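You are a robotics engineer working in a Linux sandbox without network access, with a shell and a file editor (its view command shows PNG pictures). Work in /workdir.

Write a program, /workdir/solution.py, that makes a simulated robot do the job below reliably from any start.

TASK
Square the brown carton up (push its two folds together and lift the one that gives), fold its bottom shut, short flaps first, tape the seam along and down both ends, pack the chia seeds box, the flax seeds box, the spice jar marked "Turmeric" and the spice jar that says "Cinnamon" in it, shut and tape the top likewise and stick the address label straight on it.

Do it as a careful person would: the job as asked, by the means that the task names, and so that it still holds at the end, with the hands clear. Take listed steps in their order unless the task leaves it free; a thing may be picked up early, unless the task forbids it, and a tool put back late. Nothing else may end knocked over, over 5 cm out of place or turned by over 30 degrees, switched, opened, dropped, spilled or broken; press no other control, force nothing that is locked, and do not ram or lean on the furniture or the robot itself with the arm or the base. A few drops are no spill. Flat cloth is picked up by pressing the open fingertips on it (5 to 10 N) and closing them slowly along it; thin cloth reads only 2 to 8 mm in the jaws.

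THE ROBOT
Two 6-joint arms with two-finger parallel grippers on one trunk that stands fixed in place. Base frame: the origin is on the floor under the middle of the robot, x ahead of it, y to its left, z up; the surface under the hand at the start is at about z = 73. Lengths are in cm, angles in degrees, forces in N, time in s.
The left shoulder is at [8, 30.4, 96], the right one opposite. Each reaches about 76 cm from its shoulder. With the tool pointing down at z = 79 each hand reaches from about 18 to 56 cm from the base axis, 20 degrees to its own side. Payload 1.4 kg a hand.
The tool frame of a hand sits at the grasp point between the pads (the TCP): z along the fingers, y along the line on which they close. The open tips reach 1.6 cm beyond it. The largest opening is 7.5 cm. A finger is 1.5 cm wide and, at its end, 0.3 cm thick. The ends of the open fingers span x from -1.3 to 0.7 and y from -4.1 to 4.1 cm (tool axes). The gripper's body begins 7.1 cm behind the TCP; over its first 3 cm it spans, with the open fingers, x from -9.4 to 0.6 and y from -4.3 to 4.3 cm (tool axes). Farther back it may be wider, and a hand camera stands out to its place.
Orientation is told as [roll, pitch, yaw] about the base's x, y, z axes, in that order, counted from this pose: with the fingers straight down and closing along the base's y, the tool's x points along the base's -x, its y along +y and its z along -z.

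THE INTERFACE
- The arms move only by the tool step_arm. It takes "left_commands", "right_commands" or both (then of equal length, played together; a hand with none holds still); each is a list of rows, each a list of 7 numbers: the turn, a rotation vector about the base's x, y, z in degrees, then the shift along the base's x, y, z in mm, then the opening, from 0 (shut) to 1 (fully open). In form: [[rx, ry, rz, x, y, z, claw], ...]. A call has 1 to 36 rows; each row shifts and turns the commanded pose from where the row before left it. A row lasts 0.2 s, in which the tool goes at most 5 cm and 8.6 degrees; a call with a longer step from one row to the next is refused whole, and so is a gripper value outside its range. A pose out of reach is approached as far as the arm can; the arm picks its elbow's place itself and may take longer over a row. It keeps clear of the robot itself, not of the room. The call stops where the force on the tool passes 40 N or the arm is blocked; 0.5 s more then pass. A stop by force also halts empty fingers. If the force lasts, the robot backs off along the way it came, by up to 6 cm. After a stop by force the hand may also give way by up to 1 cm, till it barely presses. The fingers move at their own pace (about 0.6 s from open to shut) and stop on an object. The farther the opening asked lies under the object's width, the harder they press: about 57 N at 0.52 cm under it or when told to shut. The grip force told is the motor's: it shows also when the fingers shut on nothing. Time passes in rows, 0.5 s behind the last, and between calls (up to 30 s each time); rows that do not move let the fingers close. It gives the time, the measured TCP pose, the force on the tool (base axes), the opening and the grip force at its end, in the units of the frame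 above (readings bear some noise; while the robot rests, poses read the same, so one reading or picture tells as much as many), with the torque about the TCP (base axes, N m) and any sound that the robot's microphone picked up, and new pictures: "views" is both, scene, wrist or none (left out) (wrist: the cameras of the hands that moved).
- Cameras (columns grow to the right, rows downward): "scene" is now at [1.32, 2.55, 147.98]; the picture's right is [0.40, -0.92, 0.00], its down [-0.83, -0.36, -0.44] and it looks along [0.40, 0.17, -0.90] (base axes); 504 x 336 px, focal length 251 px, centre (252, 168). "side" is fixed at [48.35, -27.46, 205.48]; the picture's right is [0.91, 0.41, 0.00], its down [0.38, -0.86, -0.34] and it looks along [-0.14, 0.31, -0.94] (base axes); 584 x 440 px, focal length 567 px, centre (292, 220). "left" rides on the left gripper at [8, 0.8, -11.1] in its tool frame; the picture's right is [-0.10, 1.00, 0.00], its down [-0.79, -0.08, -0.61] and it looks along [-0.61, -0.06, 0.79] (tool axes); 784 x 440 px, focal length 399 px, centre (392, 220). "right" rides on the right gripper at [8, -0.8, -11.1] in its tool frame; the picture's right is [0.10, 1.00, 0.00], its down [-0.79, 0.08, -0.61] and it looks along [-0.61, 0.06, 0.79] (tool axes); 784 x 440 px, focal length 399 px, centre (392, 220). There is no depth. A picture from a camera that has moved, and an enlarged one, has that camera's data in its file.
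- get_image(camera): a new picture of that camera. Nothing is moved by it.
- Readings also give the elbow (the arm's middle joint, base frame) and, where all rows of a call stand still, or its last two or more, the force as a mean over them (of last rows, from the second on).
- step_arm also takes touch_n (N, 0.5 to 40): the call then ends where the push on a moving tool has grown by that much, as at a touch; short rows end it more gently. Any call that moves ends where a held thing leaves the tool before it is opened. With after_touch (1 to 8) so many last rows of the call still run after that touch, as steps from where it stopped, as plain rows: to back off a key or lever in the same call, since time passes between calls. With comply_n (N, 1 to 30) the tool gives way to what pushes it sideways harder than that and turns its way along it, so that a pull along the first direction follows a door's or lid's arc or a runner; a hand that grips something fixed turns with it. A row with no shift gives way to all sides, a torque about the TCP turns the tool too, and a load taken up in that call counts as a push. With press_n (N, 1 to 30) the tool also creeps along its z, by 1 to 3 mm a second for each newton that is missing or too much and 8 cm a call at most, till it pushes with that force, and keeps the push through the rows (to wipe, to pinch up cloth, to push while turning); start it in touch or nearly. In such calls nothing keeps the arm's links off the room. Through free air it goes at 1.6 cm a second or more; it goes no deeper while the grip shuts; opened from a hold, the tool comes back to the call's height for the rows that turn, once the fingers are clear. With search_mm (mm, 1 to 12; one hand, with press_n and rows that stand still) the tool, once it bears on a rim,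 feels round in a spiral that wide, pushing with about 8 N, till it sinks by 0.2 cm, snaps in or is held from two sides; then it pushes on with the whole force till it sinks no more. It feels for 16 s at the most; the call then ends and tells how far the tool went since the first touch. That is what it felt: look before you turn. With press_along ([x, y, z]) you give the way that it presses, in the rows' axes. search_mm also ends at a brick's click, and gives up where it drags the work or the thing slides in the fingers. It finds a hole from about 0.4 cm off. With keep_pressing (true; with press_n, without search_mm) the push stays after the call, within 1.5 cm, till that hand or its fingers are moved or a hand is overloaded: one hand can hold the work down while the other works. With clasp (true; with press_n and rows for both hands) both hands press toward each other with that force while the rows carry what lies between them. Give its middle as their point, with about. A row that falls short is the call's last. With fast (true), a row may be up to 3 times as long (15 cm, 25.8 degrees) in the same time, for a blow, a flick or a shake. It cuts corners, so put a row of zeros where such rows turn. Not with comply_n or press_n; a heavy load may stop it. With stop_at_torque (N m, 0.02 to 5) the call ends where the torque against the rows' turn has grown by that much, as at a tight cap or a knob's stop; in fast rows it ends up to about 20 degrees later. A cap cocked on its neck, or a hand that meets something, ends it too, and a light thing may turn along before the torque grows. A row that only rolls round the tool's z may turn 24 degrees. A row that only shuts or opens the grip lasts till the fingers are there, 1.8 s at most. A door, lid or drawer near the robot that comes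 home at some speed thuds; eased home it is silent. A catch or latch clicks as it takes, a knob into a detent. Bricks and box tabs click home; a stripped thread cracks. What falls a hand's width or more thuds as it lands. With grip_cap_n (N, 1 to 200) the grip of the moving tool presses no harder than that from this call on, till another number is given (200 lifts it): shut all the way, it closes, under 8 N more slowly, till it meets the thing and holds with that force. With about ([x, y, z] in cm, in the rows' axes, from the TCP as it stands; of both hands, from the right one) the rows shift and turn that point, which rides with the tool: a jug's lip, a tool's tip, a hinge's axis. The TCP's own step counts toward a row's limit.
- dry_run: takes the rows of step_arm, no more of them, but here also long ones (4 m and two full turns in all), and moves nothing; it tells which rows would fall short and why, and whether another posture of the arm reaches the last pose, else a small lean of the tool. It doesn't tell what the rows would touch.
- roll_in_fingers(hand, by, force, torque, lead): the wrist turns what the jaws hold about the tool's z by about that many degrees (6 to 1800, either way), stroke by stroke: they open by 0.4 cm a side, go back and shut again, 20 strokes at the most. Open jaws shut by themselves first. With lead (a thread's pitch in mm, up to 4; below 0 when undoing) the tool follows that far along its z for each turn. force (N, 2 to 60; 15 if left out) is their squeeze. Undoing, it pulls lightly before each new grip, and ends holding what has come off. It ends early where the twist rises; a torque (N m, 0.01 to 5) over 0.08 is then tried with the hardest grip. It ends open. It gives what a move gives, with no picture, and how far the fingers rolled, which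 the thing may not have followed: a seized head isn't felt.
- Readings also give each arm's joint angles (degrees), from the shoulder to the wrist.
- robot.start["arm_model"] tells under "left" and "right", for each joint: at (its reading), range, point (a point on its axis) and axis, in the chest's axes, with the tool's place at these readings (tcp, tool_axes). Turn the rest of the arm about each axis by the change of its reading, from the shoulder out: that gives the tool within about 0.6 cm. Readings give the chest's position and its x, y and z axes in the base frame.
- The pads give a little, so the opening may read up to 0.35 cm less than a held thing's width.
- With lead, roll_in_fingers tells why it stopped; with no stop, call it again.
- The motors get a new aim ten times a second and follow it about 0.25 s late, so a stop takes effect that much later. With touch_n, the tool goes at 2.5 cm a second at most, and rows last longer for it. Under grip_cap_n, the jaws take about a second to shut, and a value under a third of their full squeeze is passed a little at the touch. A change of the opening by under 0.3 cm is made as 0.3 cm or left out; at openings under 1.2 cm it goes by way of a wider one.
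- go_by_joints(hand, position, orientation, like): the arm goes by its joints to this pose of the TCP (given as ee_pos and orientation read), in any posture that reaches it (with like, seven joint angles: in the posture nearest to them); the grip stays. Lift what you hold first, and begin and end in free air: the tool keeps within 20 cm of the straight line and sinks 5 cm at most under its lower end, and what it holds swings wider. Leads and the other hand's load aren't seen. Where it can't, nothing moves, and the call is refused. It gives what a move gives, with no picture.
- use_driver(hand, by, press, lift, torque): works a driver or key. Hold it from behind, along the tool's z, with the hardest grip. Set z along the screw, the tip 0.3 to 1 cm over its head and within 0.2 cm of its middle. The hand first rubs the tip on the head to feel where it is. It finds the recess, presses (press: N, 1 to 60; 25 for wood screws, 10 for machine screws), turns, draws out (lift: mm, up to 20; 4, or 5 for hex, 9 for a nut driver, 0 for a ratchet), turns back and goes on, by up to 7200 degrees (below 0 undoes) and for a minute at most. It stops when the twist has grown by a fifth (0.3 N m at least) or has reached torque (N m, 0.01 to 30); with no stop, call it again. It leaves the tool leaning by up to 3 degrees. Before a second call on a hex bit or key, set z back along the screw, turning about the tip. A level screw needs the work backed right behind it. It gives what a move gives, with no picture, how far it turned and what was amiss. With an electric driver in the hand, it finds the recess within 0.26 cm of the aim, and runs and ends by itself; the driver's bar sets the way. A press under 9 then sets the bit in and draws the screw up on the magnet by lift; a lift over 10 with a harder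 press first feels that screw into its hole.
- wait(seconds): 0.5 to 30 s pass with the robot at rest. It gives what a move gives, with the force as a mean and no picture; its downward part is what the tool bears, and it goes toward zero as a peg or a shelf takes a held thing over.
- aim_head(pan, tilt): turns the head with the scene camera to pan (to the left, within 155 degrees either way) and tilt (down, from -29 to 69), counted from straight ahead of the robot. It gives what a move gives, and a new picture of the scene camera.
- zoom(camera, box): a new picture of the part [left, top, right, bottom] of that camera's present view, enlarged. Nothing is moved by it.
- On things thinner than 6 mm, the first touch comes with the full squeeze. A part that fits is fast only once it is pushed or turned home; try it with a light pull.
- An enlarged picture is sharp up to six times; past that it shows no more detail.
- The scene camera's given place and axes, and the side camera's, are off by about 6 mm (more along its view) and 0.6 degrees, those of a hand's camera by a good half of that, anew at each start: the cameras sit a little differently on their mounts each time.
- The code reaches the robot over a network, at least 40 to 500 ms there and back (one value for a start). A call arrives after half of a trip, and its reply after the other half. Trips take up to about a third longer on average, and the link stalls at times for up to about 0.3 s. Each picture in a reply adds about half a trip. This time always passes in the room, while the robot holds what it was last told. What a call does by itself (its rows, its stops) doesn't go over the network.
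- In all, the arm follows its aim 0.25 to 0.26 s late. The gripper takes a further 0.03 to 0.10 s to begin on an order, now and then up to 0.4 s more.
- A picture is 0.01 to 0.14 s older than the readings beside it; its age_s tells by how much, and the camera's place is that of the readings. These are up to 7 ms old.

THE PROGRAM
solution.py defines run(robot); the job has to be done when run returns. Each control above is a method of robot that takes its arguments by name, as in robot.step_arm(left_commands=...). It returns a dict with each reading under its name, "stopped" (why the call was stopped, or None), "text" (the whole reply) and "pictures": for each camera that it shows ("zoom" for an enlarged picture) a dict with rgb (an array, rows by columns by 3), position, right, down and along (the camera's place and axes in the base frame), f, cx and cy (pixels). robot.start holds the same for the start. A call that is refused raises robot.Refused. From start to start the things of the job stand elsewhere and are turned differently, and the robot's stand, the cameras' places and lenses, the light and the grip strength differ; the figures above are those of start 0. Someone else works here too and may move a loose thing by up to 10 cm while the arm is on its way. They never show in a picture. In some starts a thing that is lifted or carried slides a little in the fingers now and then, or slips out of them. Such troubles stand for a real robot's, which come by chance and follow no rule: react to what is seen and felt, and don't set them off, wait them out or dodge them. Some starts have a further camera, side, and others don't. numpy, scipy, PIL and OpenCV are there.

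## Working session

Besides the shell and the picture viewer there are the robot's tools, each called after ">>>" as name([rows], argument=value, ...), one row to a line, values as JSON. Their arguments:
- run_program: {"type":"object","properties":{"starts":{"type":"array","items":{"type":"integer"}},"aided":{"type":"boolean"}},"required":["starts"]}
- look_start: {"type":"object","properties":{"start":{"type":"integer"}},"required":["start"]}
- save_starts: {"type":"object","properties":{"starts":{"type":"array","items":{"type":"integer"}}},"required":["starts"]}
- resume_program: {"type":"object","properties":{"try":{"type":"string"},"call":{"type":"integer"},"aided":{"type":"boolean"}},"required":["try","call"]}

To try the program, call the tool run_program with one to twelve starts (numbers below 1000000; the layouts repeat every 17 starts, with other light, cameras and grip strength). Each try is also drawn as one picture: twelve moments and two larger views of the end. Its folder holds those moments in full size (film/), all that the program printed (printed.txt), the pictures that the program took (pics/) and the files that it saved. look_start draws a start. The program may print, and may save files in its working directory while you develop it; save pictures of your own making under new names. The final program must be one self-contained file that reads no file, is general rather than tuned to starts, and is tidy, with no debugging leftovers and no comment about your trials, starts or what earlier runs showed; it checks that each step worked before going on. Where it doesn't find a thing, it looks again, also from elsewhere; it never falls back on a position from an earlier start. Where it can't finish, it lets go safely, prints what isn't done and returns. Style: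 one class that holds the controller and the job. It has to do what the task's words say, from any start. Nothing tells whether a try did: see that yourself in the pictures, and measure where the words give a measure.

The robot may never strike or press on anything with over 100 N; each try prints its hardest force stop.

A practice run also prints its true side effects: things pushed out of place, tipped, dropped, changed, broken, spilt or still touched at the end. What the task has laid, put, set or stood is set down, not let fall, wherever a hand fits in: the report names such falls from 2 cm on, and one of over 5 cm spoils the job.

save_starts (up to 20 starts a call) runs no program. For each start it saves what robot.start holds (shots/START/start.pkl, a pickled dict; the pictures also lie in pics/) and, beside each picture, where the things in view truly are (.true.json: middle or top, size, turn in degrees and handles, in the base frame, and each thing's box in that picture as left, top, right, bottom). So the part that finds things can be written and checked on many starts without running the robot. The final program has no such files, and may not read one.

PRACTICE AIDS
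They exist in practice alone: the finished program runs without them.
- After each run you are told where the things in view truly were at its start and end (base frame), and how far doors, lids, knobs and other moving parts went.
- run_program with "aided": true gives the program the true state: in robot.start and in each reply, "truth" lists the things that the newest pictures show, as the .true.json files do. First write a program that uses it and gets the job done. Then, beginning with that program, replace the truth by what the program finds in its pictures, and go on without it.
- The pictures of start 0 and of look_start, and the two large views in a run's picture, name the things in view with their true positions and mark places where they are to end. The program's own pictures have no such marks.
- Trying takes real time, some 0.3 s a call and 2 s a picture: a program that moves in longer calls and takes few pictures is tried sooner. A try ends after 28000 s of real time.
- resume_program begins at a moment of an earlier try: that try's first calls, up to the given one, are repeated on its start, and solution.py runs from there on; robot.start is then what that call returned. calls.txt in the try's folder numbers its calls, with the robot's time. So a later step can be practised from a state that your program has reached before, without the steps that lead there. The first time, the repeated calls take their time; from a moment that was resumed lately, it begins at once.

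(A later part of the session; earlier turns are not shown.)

```bash
cd /workdir && cp -r src src_127 && grep -n "def choose" -A12 src/c_control.py; grep -n "def best" -A22 src/c_control.py; grep -n "def rate" -A16 src/c_control.py; cat > /tmp/t4.py <<'E'
from S import *
import re
seen={}
for run in sorted(glob.glob('runs/127_start*')+glob.glob('runs/119_start*')+glob.glob('runs/108_start*'),key=lambda r:int(r.split('start')[1])%17):
    s=int(run.split('start')[1]); f=glob.glob(run+'/st_*00look*')
    if not f or seen.get(s%17,0)>1: continue
    seen[s%17]=seen.get(s%17,0)+1
    b=bot(run[5:],int(f[0].split('st_')[-1][:4])); b.permitted=lambda w:True
    m=[m for m in re.finditer(r' m q=\S+ at \[(.*?)\] yaw (\S+) skew (\S+)',open(run+'/log.txt').read()) if 10<float(m[3])<30]
    if not m: continue
    m=m[-1]; p=np.array(m[1].split(),float); c=b.carton=lying_carton(p[0],p[1],float(m[2]),19)
    e,up,near=c['frame'][:3,:3].T; goods=[x for n in THINGS for x in b.solids[n]]; out=''
    for last in (134,122,110,100):
        pts=np.concatenate([np.linspace(*ed,15) for ed in outline(carton_solids(dict(c,skew=last+1)))[0]])
        room=min(box_distance(pts,x).min() for x in goods)
        tips=np.array([b.fold_tip(c,a) for a in np.linspace(19,last,12)]); back=[b.fold_tip(c,a) for a in np.linspace(last,last-64,5)[1:]]
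        ways,cost=b.fold_poses([tips[0]+2.5*e+4*up,tips[0]+2.5*e,*tips,*back,back[-1]+1.5*(e+up)])
        out+=f' | {last}: room {room:4.1f} reach {b.rate("right",ways,b.obstacles(["carton","table","trays"]),opening=7.5,other=()).max():5.2f}'
    b.carton=c=dict(c,skew=72); goal=b.free_place(48,-16,-92)
    states=[moved(c,t*np.r_[(max(48,b.table_edge+12.8),goal[1])-p[:2],0],t*wrap(-92-float(m[2]))) for t in np.linspace(0,1,6)]
    r=[b.carton_grips(h,uppermost(c),states)[1].max() for h in SIDE]
    print(s%17,p[:2],m[2],out,'| lead',goal[1],round(b.table_edge+12.8,1),np.round(r,2))
E
time ./py /tmp/t4.py
```

```text
159:    def choose(self, what, hand, candidates, obstacles, cost=0, ways_of=None, **options):
160-        return candidates[self.best(what, self.rate(hand, candidates, obstacles, **options), cost, ways_of)]
161-
162-    def along(self, hand, frames, opening=None):
163-        """An arm's balls at each of some poses."""
164-        centres, radii = self.balls(hand, self.solve(hand, frames)[0], opening)
165-        return centres, widened(radii)
166-
167-    def plan(self, hand, start, goal, obstacles):
168-        """Joint angles at the corners of a free way (two trees of postures grown towards each other)."""
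169-        weights = np.array([.7, .7, .6, .4, .35, .25])
170-        ends = np.array([start, goal])
171-        end_room = self.clearance(hand, ends, obstacles) - .25
144:    def best(self, what, rating, cost=0, ways_of=None):
145-        """The index of the best of the rated ways to do something; ways_of gives the hands' ways for a dry run."""
146-        merit, rating = rating - cost + self.whim * self.random.uniform(size=len(rating)), rating.copy()
147-        for _ in range(40):
148-            if rating.max() <= -.15:
149-                break
150-            index = int(np.argmax(np.where(rating > min(.2, rating.max() - .05), merit, -np.inf)))
151-            if ways_of is None or self.permitted(ways_of(index)):
152-                return index
153-            rating[index] = -1
154-        raise Trouble('found no way to ' + what)
155-
156:    def best_plan(self, what, plans):
157-        return plans[self.best(what, *np.array([(plan['rating'], plan['cost']) for plan in plans]).T)]
158-
159-    def choose(self, what, hand, candidates, obstacles, cost=0, ways_of=None, **options):
160-        return candidates[self.best(what, self.rate(hand, candidates, obstacles, **options), cost, ways_of)]
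161-
162-    def along(self, hand, frames, opening=None):
163-        """An arm's balls at each of some poses."""
164-        centres, radii = self.balls(hand, self.solve(hand, frames)[0], opening)
165-        return centres, widened(radii)
166-
167-    def plan(self, hand, start, goal, obstacles):
168-        """Joint angles at the corners of a free way (two trees of postures grown towards each other)."""
169-        weights = np.array([.7, .7, .6, .4, .35, .25])
170-        ends = np.array([start, goal])
171-        end_room = self.clearance(hand, ends, obstacles) - .25
172-
173-        def free(a, b):
174-            steps = int(np.linalg.norm((b - a) * weights) / 1.2) + 2
175-            way = a + (b - a) * np.linspace(0, 1, steps)[:, None]
176-            from_ends = np.linalg.norm((way[:, None] - ends) * weights, axis=-1)
177-            needed = np.minimum((end_room + .12 * np.maximum(from_ends - 2, 0)).min(1), 2.5)
178-            same_posture = abs(self.solve(hand, self.pose_at(hand, way))[0] - way).max() < 2
122:    def rate(self, hand, candidates, obstacles, **options):
123-        """How comfortably the arm passes each row of poses: below 0 it cannot, 1 is ample."""
124-        angles, margin = self.solve(hand, candidates)
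125-        jump = abs(np.diff(angles, axis=1)).max((1, 2), initial=0)
126-        rating = np.minimum(np.minimum((margin.min(1) - 1) / 8, (100 - jump) / 20), 1.)
127-        hopeful = np.flatnonzero(rating > -.5)
128-        for part in np.array_split(hopeful, len(hopeful) * candidates.shape[1] // 1500 + 1):
129-            if len(part):
130-                room = self.clearance(hand, angles[part], obstacles, **options).min(1)
131-                rating[part] = np.minimum(rating[part], room / 1.2)
132-        return rating
133-
134-    def permitted(self, ways):
135-        """Whether the controller, which has its own measure of the robot's bulk, would let hands follow ways."""
136-        rows, lead_in, length = {}, 8, max(map(len, ways.values()))
137-        for hand, way in ways.items():
138-            frames = self.commands(hand, [with_wrench(waypoint) for waypoint in (*way, *[way[-1]] * (length - len(way)))])
0 [45.1 -4.8] -86.2  | 134: room  3.7 reach  0.85 | 122: room  6.3 reach  1.00 | 110: room  9.0 reach  1.00 | 100: room 10.9 reach  1.00 | lead -16.0 31.8 [0.34 0.18]
0 [46.1 -4.8] -90.6  | 134: room  3.3 reach  0.29 | 122: room  5.9 reach  0.63 | 110: room  8.6 reach  1.00 | 100: room 10.5 reach  1.00 | lead -16.0 32.3 [0.44 0.43]
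1 [47.5 -9.1] -95.8  | 134: room  4.8 reach  0.92 | 122: room  7.4 reach  1.00 | 110: room 10.0 reach  1.00 | 100: room 12.0 reach  1.00 | lead -16.0 35.3 [0.88 0.84]
1 [47.7 -9.3] -95.6  | 134: room  4.8 reach  1.00 | 122: room  7.4 reach  1.00 | 110: room 10.1 reach  1.00 | 100: room 12.0 reach  1.00 | lead -16.0 35.3 [0.89 0.86]
2 [47.4 -9. ] -93.1  | 134: room  0.0 reach  0.77 | 122: room  0.9 reach  0.93 | 110: room  2.9 reach  0.96 | 100: room  4.5 reach  1.00 | lead -16.0 32.8 [0.68 0.66]
2 [47.6 -9.4] -95.5  | 134: room  1.2 reach  0.55 | 122: room  1.6 reach  0.89 | 110: room  2.9 reach  0.94 | 100: room  4.4 reach  1.00 | lead -16.0 31.8 [0.88 0.84]
3 [ 48.6 -12.5] -93.3  | 134: room -0.4 reach  1.00 | 122: room  0.6 reach  1.00 | 110: room  2.5 reach  1.00 | 100: room  4.0 reach  1.00 | lead -16.0 40.3 [0.97 0.34]
3 [ 48.9 -12.5] -92.3  | 134: room -0.4 reach  1.00 | 122: room  0.8 reach  1.00 | 110: room  2.7 reach  1.00 | 100: room  4.3 reach  1.00 | lead -16.0 41.3 [0.99 0.41]
4 [50.3 -5.9] -91.4  | 134: room  1.4 reach  1.00 | 122: room  3.8 reach  1.00 | 110: room  6.2 reach  1.00 | 100: room  7.8 reach  1.00 | lead -16.0 45.8 [1.   0.43]
4 [50.1 -6. ] -92.0  | 134: room  1.4 reach  1.00 | 122: room  3.7 reach  1.00 | 110: room  6.2 reach  1.00 | 100: room  7.8 reach  1.00 | lead -16.0 44.8 [1.   0.41]
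5 [ 47.9 -12.6] -94.2  | 134: room -0.1 reach  0.75 | 122: room -0.0 reach  1.00 | 110: room  1.5 reach  1.00 | 100: room  2.9 reach  1.00 | lead -16.0 31.8 [0.85 0.84]
5 [ 47.9 -11.9] -94.1  | 134: room -0.5 reach  0.69 | 122: room -0.3 reach  1.00 | 110: room  1.2 reach  1.00 | 100: room  2.7 reach  1.00 | lead -16.0 32.3 [0.84 0.84]
6 [ 49.2 -15.5] -87.8  | 134: room  1.4 reach  1.00 | 122: room  4.0 reach  1.00 | 110: room  6.3 reach  1.00 | 100: room  8.1 reach  1.00 | lead -16.0 35.3 [0.75 1.  ]
6 [ 49.6 -15.1] -91.7  | 134: room  1.2 reach  1.00 | 122: room  3.6 reach  1.00 | 110: room  6.1 reach  1.00 | 100: room  7.9 reach  1.00 | lead -16.0 35.3 [1.   0.42]
7 [ 47.6 -12.8] -90.7  | 134: room  1.9 reach  1.00 | 122: room  3.5 reach  1.00 | 110: room  5.5 reach  1.00 | 100: room  7.2 reach  1.00 | lead -16.0 31.8 [0.68 0.68]
7 [ 47.7 -12.9] -92.3  | 134: room  2.1 reach  1.00 | 122: room  3.4 reach  1.00 | 110: room  5.3 reach  1.00 | 100: room  6.9 reach  1.00 | lead -16.0 31.8 [0.68 0.68]
8 [ 47.5 -23.8] -97.0  | 134: room  1.2 reach  1.00 | 122: room  3.4 reach  1.00 | 110: room  5.6 reach  1.00 | 100: room  7.3 reach  1.00 | lead -19.5 31.8 [1.   0.87]
8 [ 47.9 -23.6] -96.1  | 134: room  1.2 reach  1.00 | 122: room  3.6 reach  1.00 | 110: room  5.9 reach  1.00 | 100: room  7.6 reach  1.00 | lead -19.0 32.3 [1.   0.92]
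9 [ 50.9 -16.5] -98.0  | 134: room  0.4 reach  1.00 | 122: room  2.5 reach  1.00 | 110: room  4.7 reach  1.00 | 100: room  6.3 reach  1.00 | lead -16.0 35.8 [1. 1.]
9 [ 50.7 -16. ] -96.4  | 134: room  1.0 reach  1.00 | 122: room  2.7 reach  1.00 | 110: room  4.8 reach  1.00 | 100: room  6.5 reach  1.00 | lead -16.0 35.8 [0.31 0.31]
10 [ 47.4 -18.6] -96.9  | 134: room  1.3 reach  1.00 | 122: room  3.8 reach  1.00 | 110: room  6.1 reach  1.00 | 100: room  7.8 reach  1.00 | lead -16.0 35.8 [0.95 0.84]
10 [ 48.2 -18.6] -94.9  | 134: room  1.4 reach  1.00 | 122: room  3.9 reach  1.00 | 110: room  6.2 reach  1.00 | 100: room  7.9 reach  1.00 | lead -16.0 35.8 [1. 1.]
11 [46.7 -7.6] -90.1  | 134: room  0.8 reach  0.68 | 122: room  2.8 reach  1.00 | 110: room  4.9 reach  1.00 | 100: room  6.5 reach  1.00 | lead -16.0 35.3 [0.47 0.47]
11 [47.  -7.6] -91.0  | 134: room  1.1 reach  0.58 | 122: room  3.1 reach  0.93 | 110: room  5.0 reach  1.00 | 100: room  6.5 reach  1.00 | lead -16.0 34.8 [0.54 0.53]
12 [50.  -9.1] -91.9  | 134: room  4.2 reach  0.79 | 122: room  6.8 reach  1.00 | 110: room  9.5 reach  1.00 | 100: room 11.4 reach  1.00 | lead -16.0 35.8 [1.   0.41]
13 [49.8 -7.3] -88.0  | 134: room  7.5 reach  0.84 | 122: room  9.9 reach  1.00 | 110: room 12.6 reach  1.00 | 100: room 14.8 reach  1.00 | lead -16.0 40.3 [1.   0.46]
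13 [49.6 -6.5] -85.3  | 134: room  6.7 reach  1.00 | 122: room  9.2 reach  1.00 | 110: room 11.9 reach  1.00 | 100: room 13.9 reach  1.00 | lead -16.0 39.8 [1.   0.41]
14 [ 48.4 -21.1] -91.1  | 134: room  2.1 reach  1.00 | 122: room  4.7 reach  1.00 | 110: room  7.4 reach  1.00 | 100: room  9.2 reach  1.00 | lead -17.5 35.8 [0.68 0.87]
14 [ 48.3 -21.2] -90.6  | 134: room  2.1 reach  1.00 | 122: room  4.7 reach  1.00 | 110: room  7.3 reach  1.00 | 100: room  9.0 reach  1.00 | lead -18.0 36.3 [0.68 0.79]
15 [ 49.8 -16.9] -93.4  | 134: room  0.9 reach  1.00 | 122: room  3.3 reach  1.00 | 110: room  5.6 reach  1.00 | 100: room  7.3 reach  1.00 | lead -16.0 45.8 [1.   0.38]
15 [ 49.5 -17.2] -94.1  | 134: room  1.0 reach  1.00 | 122: room  3.4 reach  1.00 | 110: room  5.7 reach  1.00 | 100: room  7.4 reach  1.00 | lead -16.5 45.8 [1.   0.36]
16 [46.3 -9. ] -88.1  | 134: room  1.8 reach  1.00 | 122: room  4.5 reach  1.00 | 110: room  7.0 reach  1.00 | 100: room  8.8 reach  1.00 | lead -16.0 35.3 [0.45 0.43]
16 [47.2 -9.5] -92.1  | 134: room  1.8 reach  0.96 | 122: room  4.5 reach  1.00 | 110: room  6.9 reach  1.00 | 100: room  8.6 reach  1.00 | lead -16.0 35.3 [0.63 0.59]
real	0m46.889s
user	0m43.403s
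sys	0m3.548s
```

```bash
cd /workdir && cat > /tmp/e.py <<'E'
from tools.ed import sub
import re
p='src/g_open.py'; s=open(p).read()
def swap(name, new):
    global s
    m=re.search(r'    def %s\(.*?(?=\n    def |\Z)'%name, s, re.S); s=s[:m.start()]+new+s[m.end():]
swap('bending_room', '''    def bending_room(self, places, skew=OVERBEND):
        """How far the lying carton's left wall will stay from the goods when bent past square, at each of its places."""
        up_wall, across = grid(np.linspace(3, WIDTH + BOARD, 8), np.linspace(-1, 1, 13) * (HEIGHT / 2 + FLAP))
        foot = -LENGTH / 2 - BOARD - carton_middle(self.carton)[0]
        wall = np.column_stack([foot + cos(skew) * up_wall, across, sin(skew) * up_wall])
        points = apply(standing(*np.moveaxis(places, -1, 0), TABLE), wall)
        return np.min([box_distance(points, solid).min(-1) for name in THINGS for solid in self.solids[name]], 0)
''')
swap('align_carton', '''    def align_carton(self):
        """Brings the lying carton to where the arms can work on it, with the flaps of its free end towards the robot."""
        skew, soft = self.carton['skew'], self.carton['lower'].min() < 80
        half = (LENGTH + WIDTH * abs(cos(skew))) / 2
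        u, v = grid(np.linspace(-1, 1, 11), np.linspace(-1, 1, 9))
        rim = np.column_stack([u * half, v * (HEIGHT / 2 + FLAP), 0 * u])[np.maximum(abs(u), abs(v)) == 1]
        fingers = np.array([(half + 2, side * 4.2, 0) for side in (1, -1)])

        def awkwardness(places):
            x, y, yaw = places.T
            beyond = np.maximum([2 * (abs(x - 49) - 2.7), abs(y + 17) - 15, abs(wrap(yaw + 95)) - (10 if soft else 24)], 0).sum(0)
            room = self.floor_room(places, np.vstack([rim, fingers]))
            off_middle = abs(x - 48) / 2 + abs(y + 19) / 8 + abs(wrap(yaw + 95)) / 6
            cramped = np.interp(room, (-9, .2, 1.5), (30, 1, 0)) + 2 * np.maximum(self.table_edge + 12.8 - x, 0)
            if skew < 9:
                return beyond + off_middle + cramped + np.interp(self.bending_room(places), (-4, 1.5), (6, 0))
            hemmed_in = np.interp(self.bending_room(places), (.7, .8, 3), (3, .5, 0)) * (50 < skew <= SQUARE_ENOUGH)
            return beyond + (off_middle + cramped) / 10 + hemmed_in

        places = np.column_stack(grid(np.arange(44, 55, 1.), np.arange(-32, -5, .5), np.arange(-103, -84, 4.)))
        goal = places[awkwardness(places).argmin()]
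        for attempt in range(6):
            here = carton_place(self.carton)
            here[2] = goal[2] + wrap(here[2] - goal[2])
            if np.diff(awkwardness(np.array([goal, here]))) < 1.8 + .5 * attempt:
                return
            if soft and skew > 50:
                self.lead_carton((goal - here)[:2], goal[2] - here[2])
            else:
                share = np.linspace(0, 1, 13)[:, None]
                bends = np.column_stack(grid(np.arange(-6, 7, 1.5), np.arange(-6, 7, 1.5), [-20, 0, 20]))[:, None]
                ways = here + (goal - here) * share + bends * np.sin(np.pi * share)**.5
                room = np.minimum(self.floor_room(ways[:, 1:-1], rim), 1.5).mean(1)
                way = ways[np.argmax(room - np.linalg.norm(bends[:, 0] * (1, 1, .2), axis=1) / 40)]
                self.drag_carton(way[:max(2, np.cumprod(abs(way[:, 2] - here[2]) < 70).sum())])
                self.park()
            if skew < 9:
                self.find_flat_carton(self.overview())
            else:
                self.check_carton(skew=8 * soft)
        raise Trouble('could not lay the carton straight')
''')
swap('tow_carton', '''    def tow_carton(self):
        """Pulls the open tube into reach by its lowest flap, as it would shear under a push from above.

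        It trails the fingertips, so a pull to the side also turns it.
        """
        x, y, yaw = carton_place(self.carton)
        aside = np.clip(np.clip(wrap(yaw + 90), -8, 8), -22 - y, -5 - y)
        offsets = np.outer([0, 0, .25, .5, .75, 1, 1], (1.3 * (49 - x), aside, 0))
        spots = apply(self.carton['frame'], (0, -WIDTH / 2, HEIGHT / 2 + FLAP - 1.3)) + offsets
        spots[[0, -1]] += 2.5 * (Z - X)
        panels = moving_panels([moved(self.carton, offset) for offset in offsets])
        around = self.obstacles(['carton', 'table']) + [panel for (_, wall), panel in panels.items() if wall != NEAR]
        ways, cost = self.pin_poses(spots, [40, 36, 32, 27])
        self.slide_carton({'left': self.choose('tow the carton', 'left', ways, around, cost, opening=0)}, 3.5)
        self.carton = moved(self.carton, .65 * offsets[-1], -aside)
''')
swap('overbend', '''    def overbend(self):
        """Pushes the half open carton as far past square as the goods allow, since its creases spring back."""
        carton = self.carton
        e, up, near = carton['frame'][:3, :3].T
        last = next((skew for skew in range(OVERBEND, 95, -3) if self.bending_room(carton_place(carton), skew) > .7), 95)
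        self.note('bend to', last)
        angles = np.linspace(carton['skew'], last, 12)
        spot = apply(carton['frame'], (1, -WIDTH / 2, HEIGHT / 2 + FLAP - .9))
        around = self.obstacles(['carton', 'table', 'trays'])
        ways, cost = self.pin_poses([spot + 3.5 * near + 2.5 * up, spot + up, spot], [40, 36, 32])
        before, above, pin = self.choose('hold the carton down', 'left', ways, around, cost, opening=0, other=())
        tips = [self.fold_tip(carton, angle) for angle in (*angles, *np.linspace(last, .76 * last - 32, 5)[1:])]
        ways, cost = self.fold_poses([tips[0] + 2.5 * e + 4 * up, tips[0] + 2.5 * e, *tips, tips[-1] + 1.5 * (e + up)])
        way = self.choose('push the fold', 'right', ways, around, cost, opening=FULL_OPENING, other=self.along('left', pin, 0))
        self.travel('left', before, 0, hold=0)
        self.travel('right', way[0], FULL_OPENING, hold=0)
        self.confirm_carton()
        self.follow({'left': [above, pin, pushing(pin, -12 * up)], 'right': [way[1]] * 3}, step=1)
        pushes = [(cos(angle) * up * (angle > 90) - sin(angle) * e) * np.interp(angle, (100, OVERBEND), (3, 5.5))
                  for angle in angles]
        self.move('right', *(pushing(frame, push) for frame, push in zip(way[2:-5], pushes)), step=1)
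        self.call('wait', seconds=12)
        self.move('right', *way[-5:], step=1.5)
        self.move('left', pin, before, step=1)
        self.carton = dict(carton, skew=max(carton['skew'], .76 * last - 14))
''')
s=s.replace("if self.carton['skew'] > 86:", "if self.carton['skew'] > SQUARE_ENOUGH - 16 * self.whim:")
open(p,'w').write(s)
sub('src/b_models.py', '''NEAR, RIGHT, FAR, LEFT = range(4)
''', '''NEAR, RIGHT, FAR, LEFT = range(4)
# The skew is the angle between two walls: 0 when the carton is flat and 90 when it is square.
SQUARE_ENOUGH, OVERBEND = 86, 134
''')
sub('src/b_models.py', '''def carton_top(carton):''', '''def carton_place(carton):
    """The x and y of the tube's middle, and its yaw."""
    return np.r_[apply(carton['frame'], carton_middle(carton))[:2], yaw_of(carton['frame'])]


def carton_top(carton):''')
sub('src/h_carry.py', '''        """Leads the standing carton by one of its long flaps through as much of a shift and a turn as a hand can."""''',
'''        """Leads the open carton by one of its long flaps through as much of a shift and a turn as a hand can."""''')
sub('src/h_carry.py', "itertools.product(SIDE, (NEAR, FAR)):", "itertools.product(SIDE, (uppermost(self.carton),) if lying(self.carton) else (NEAR, FAR)):")
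sub('src/h_carry.py', '''        way = ways[self.best('move the carton',''', '''        if lying(self.carton) and rating.max() < 0:
            self.tow_carton()
            return
        way = ways[self.best('move the carton',''')
E
PYTHONPATH=. python3 /tmp/e.py; cat tools/mock3.py | head -60; ./build dev/allm.py && python3 tools/mock3.py dev/allm.py 0 2 3 5 9 11 2>&1 | grep -v "is packed" | tail -24 | cut -c1-200
```

```text
"""runs a dev function against a robot that only follows its commands; vision is replaced by the stored overview"""
import sys; sys.path.insert(0,'/workdir')
from S import *
class M:
    def __init__(s,start):
        s.st=pickle.load(open(f'/workdir/shots/{start}/start.pkl','rb')); s.t=0
        s.P={h:(np.array(s.st[h+'_ee_pos']),Rotation.from_euler('xyz',s.st[h+'_orientation'],degrees=True).as_matrix()@DOWN) for h in SIDE}; s.w={'left':7.49,'right':7.49}; s.start=s.rep()
    def rep(s):
        p=s.st['pictures']; r={'stopped':None,'text':'','truth':[],'clock':s.t,'pictures':dict(p,zoom=p['scene'])}
        for h,(p,R) in s.P.items(): r.update({h+'_ee_pos':p,h+'_orientation':Rotation.from_matrix(R@DOWN).as_euler('xyz',degrees=True),h+'_contact_force':[0,0,0],h+'_ft_torque':[0,0,0],h+'_gripper_width':s.w[h]})
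        return r
    def step_arm(s,**k):
        for h in s.P:
            rows=k.get(h+'_commands',[]); assert len(rows)<=36
            for r in rows:
                assert np.linalg.norm(r[:3])<8.6 and np.linalg.norm(r[3:6])<50
                p,R=s.P[h]; s.P[h]=(p+np.array(r[3:6])/10,Rotation.from_rotvec(r[:3],degrees=True).as_matrix()@R); s.w[h]=7.49*r[6]
        s.t+=.8+.2*max(len(k.get(h+'_commands',[])) for h in SIDE); return s.rep()
    def __getattr__(s,n): return lambda **k:s.rep()
class Mock(Dev):
    def __init__(s,start):
        super().__init__(M(start)); s.s=start
        f=f'/tmp/mock{start}.pkl'
        if not os.path.exists(f):
            o=latest(start,'overview'); s.head=o; s.park(); s.take_tone_of_wood(o); s.find_furniture(o); super().find_flat_carton(o); super().find_gun(o)
            for n in THINGS: super().find_thing(n,o)
            del s.solids['unknown']; d={k:v for k,v in s.__dict__.items() if k in('solids','things','carton','wood','table_edge')}; d['head']=dict(o,rgb=o['rgb'][:9,:9],fields={}); pickle.dump(d,open(f,'wb'))
        else: s.park()
        s.__dict__.update(pickle.load(open(f,'rb')))
    def survey(s): pass
    def mark(s,tag): pass
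    def mine(s,*a): pass
    def tell(s,*a,**k): pass
    def note(s,*a):
        if s.verbose: super().note(*a)
    def overview(s): return {}
    def take_flap(s,hand,way,gap): s.travel(hand,way[0],gap); s.move(hand,way[1]); s.grip(hand,.3)
    def snap(s,*a): pass
    def look(s,*a,**k): return {}
    def find_flat_carton(s,p): pass
    def find_gun(s,p): pass
    def find_thing(s,*a): pass
    def check_carton(s,*a,**k): s.park()
    def feel_for_strip(s,e,o): s.move('left',e); return e
if os.path.exists('/workdir/dev/mockmore.py'): exec(open('/workdir/dev/mockmore.py').read())
if __name__=='__main__':
    src=open(sys.argv[1]).read().replace('Dev(robot)','robot').replace('b.verbose = True','b.verbose = VERB'); VERB=len(sys.argv)==3; exec(src)
    for st in map(int,sys.argv[2:]):
        b=Mock(st); t=time.time()
        try: run(b); print(st,'mock ok t=%.0f cpu=%.0f'%(b.robot.t,time.time()-t))
        except Trouble as e: print(st,'TROUBLE',e,[f.name for f in traceback.extract_tb(sys.exc_info()[2])[2:]])
0 mock ok t=1219 cpu=16
2 mock ok t=1191 cpu=14
3 mock ok t=1264 cpu=15
5 mock ok t=1273 cpu=17
9 mock ok t=1176 cpu=16
11 mock ok t=1248 cpu=17
```

```bash
cd /workdir && cat dev/all.py; (echo "FIRST, LAST = 0, 3"; sed "s/'   roll','   check'/'   roll','   check','   found','   cal','   stepped'/; s/\[:170\]/[:125]/; s/\[:34\]/[:14]/" dev/from.py) > dev/_w.py; ./build dev/_w.py; ls -la solution.py
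```

```text
def run(robot):
    import sys
    out = sys.stdout; sys.stdout = open('log.txt', 'w', buffering=1)
    b = Dev(robot)
    try: b.do_job(); b.park(); keep('end', b.look(carton_top(b.carton)[None, :3, 3], 5))
    except Exception: traceback.print_exc(file=sys.stdout)
    sys.stdout = out; L = open('log.txt').read().splitlines()
    print(*[l[:90] for l in dict.fromkeys(l for l in L if 'TROUBLE' in l)][:4], L[-1][:90], sep='\n')
-rw-r--r-- 1 agent agent 160729 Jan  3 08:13 solution.py
```

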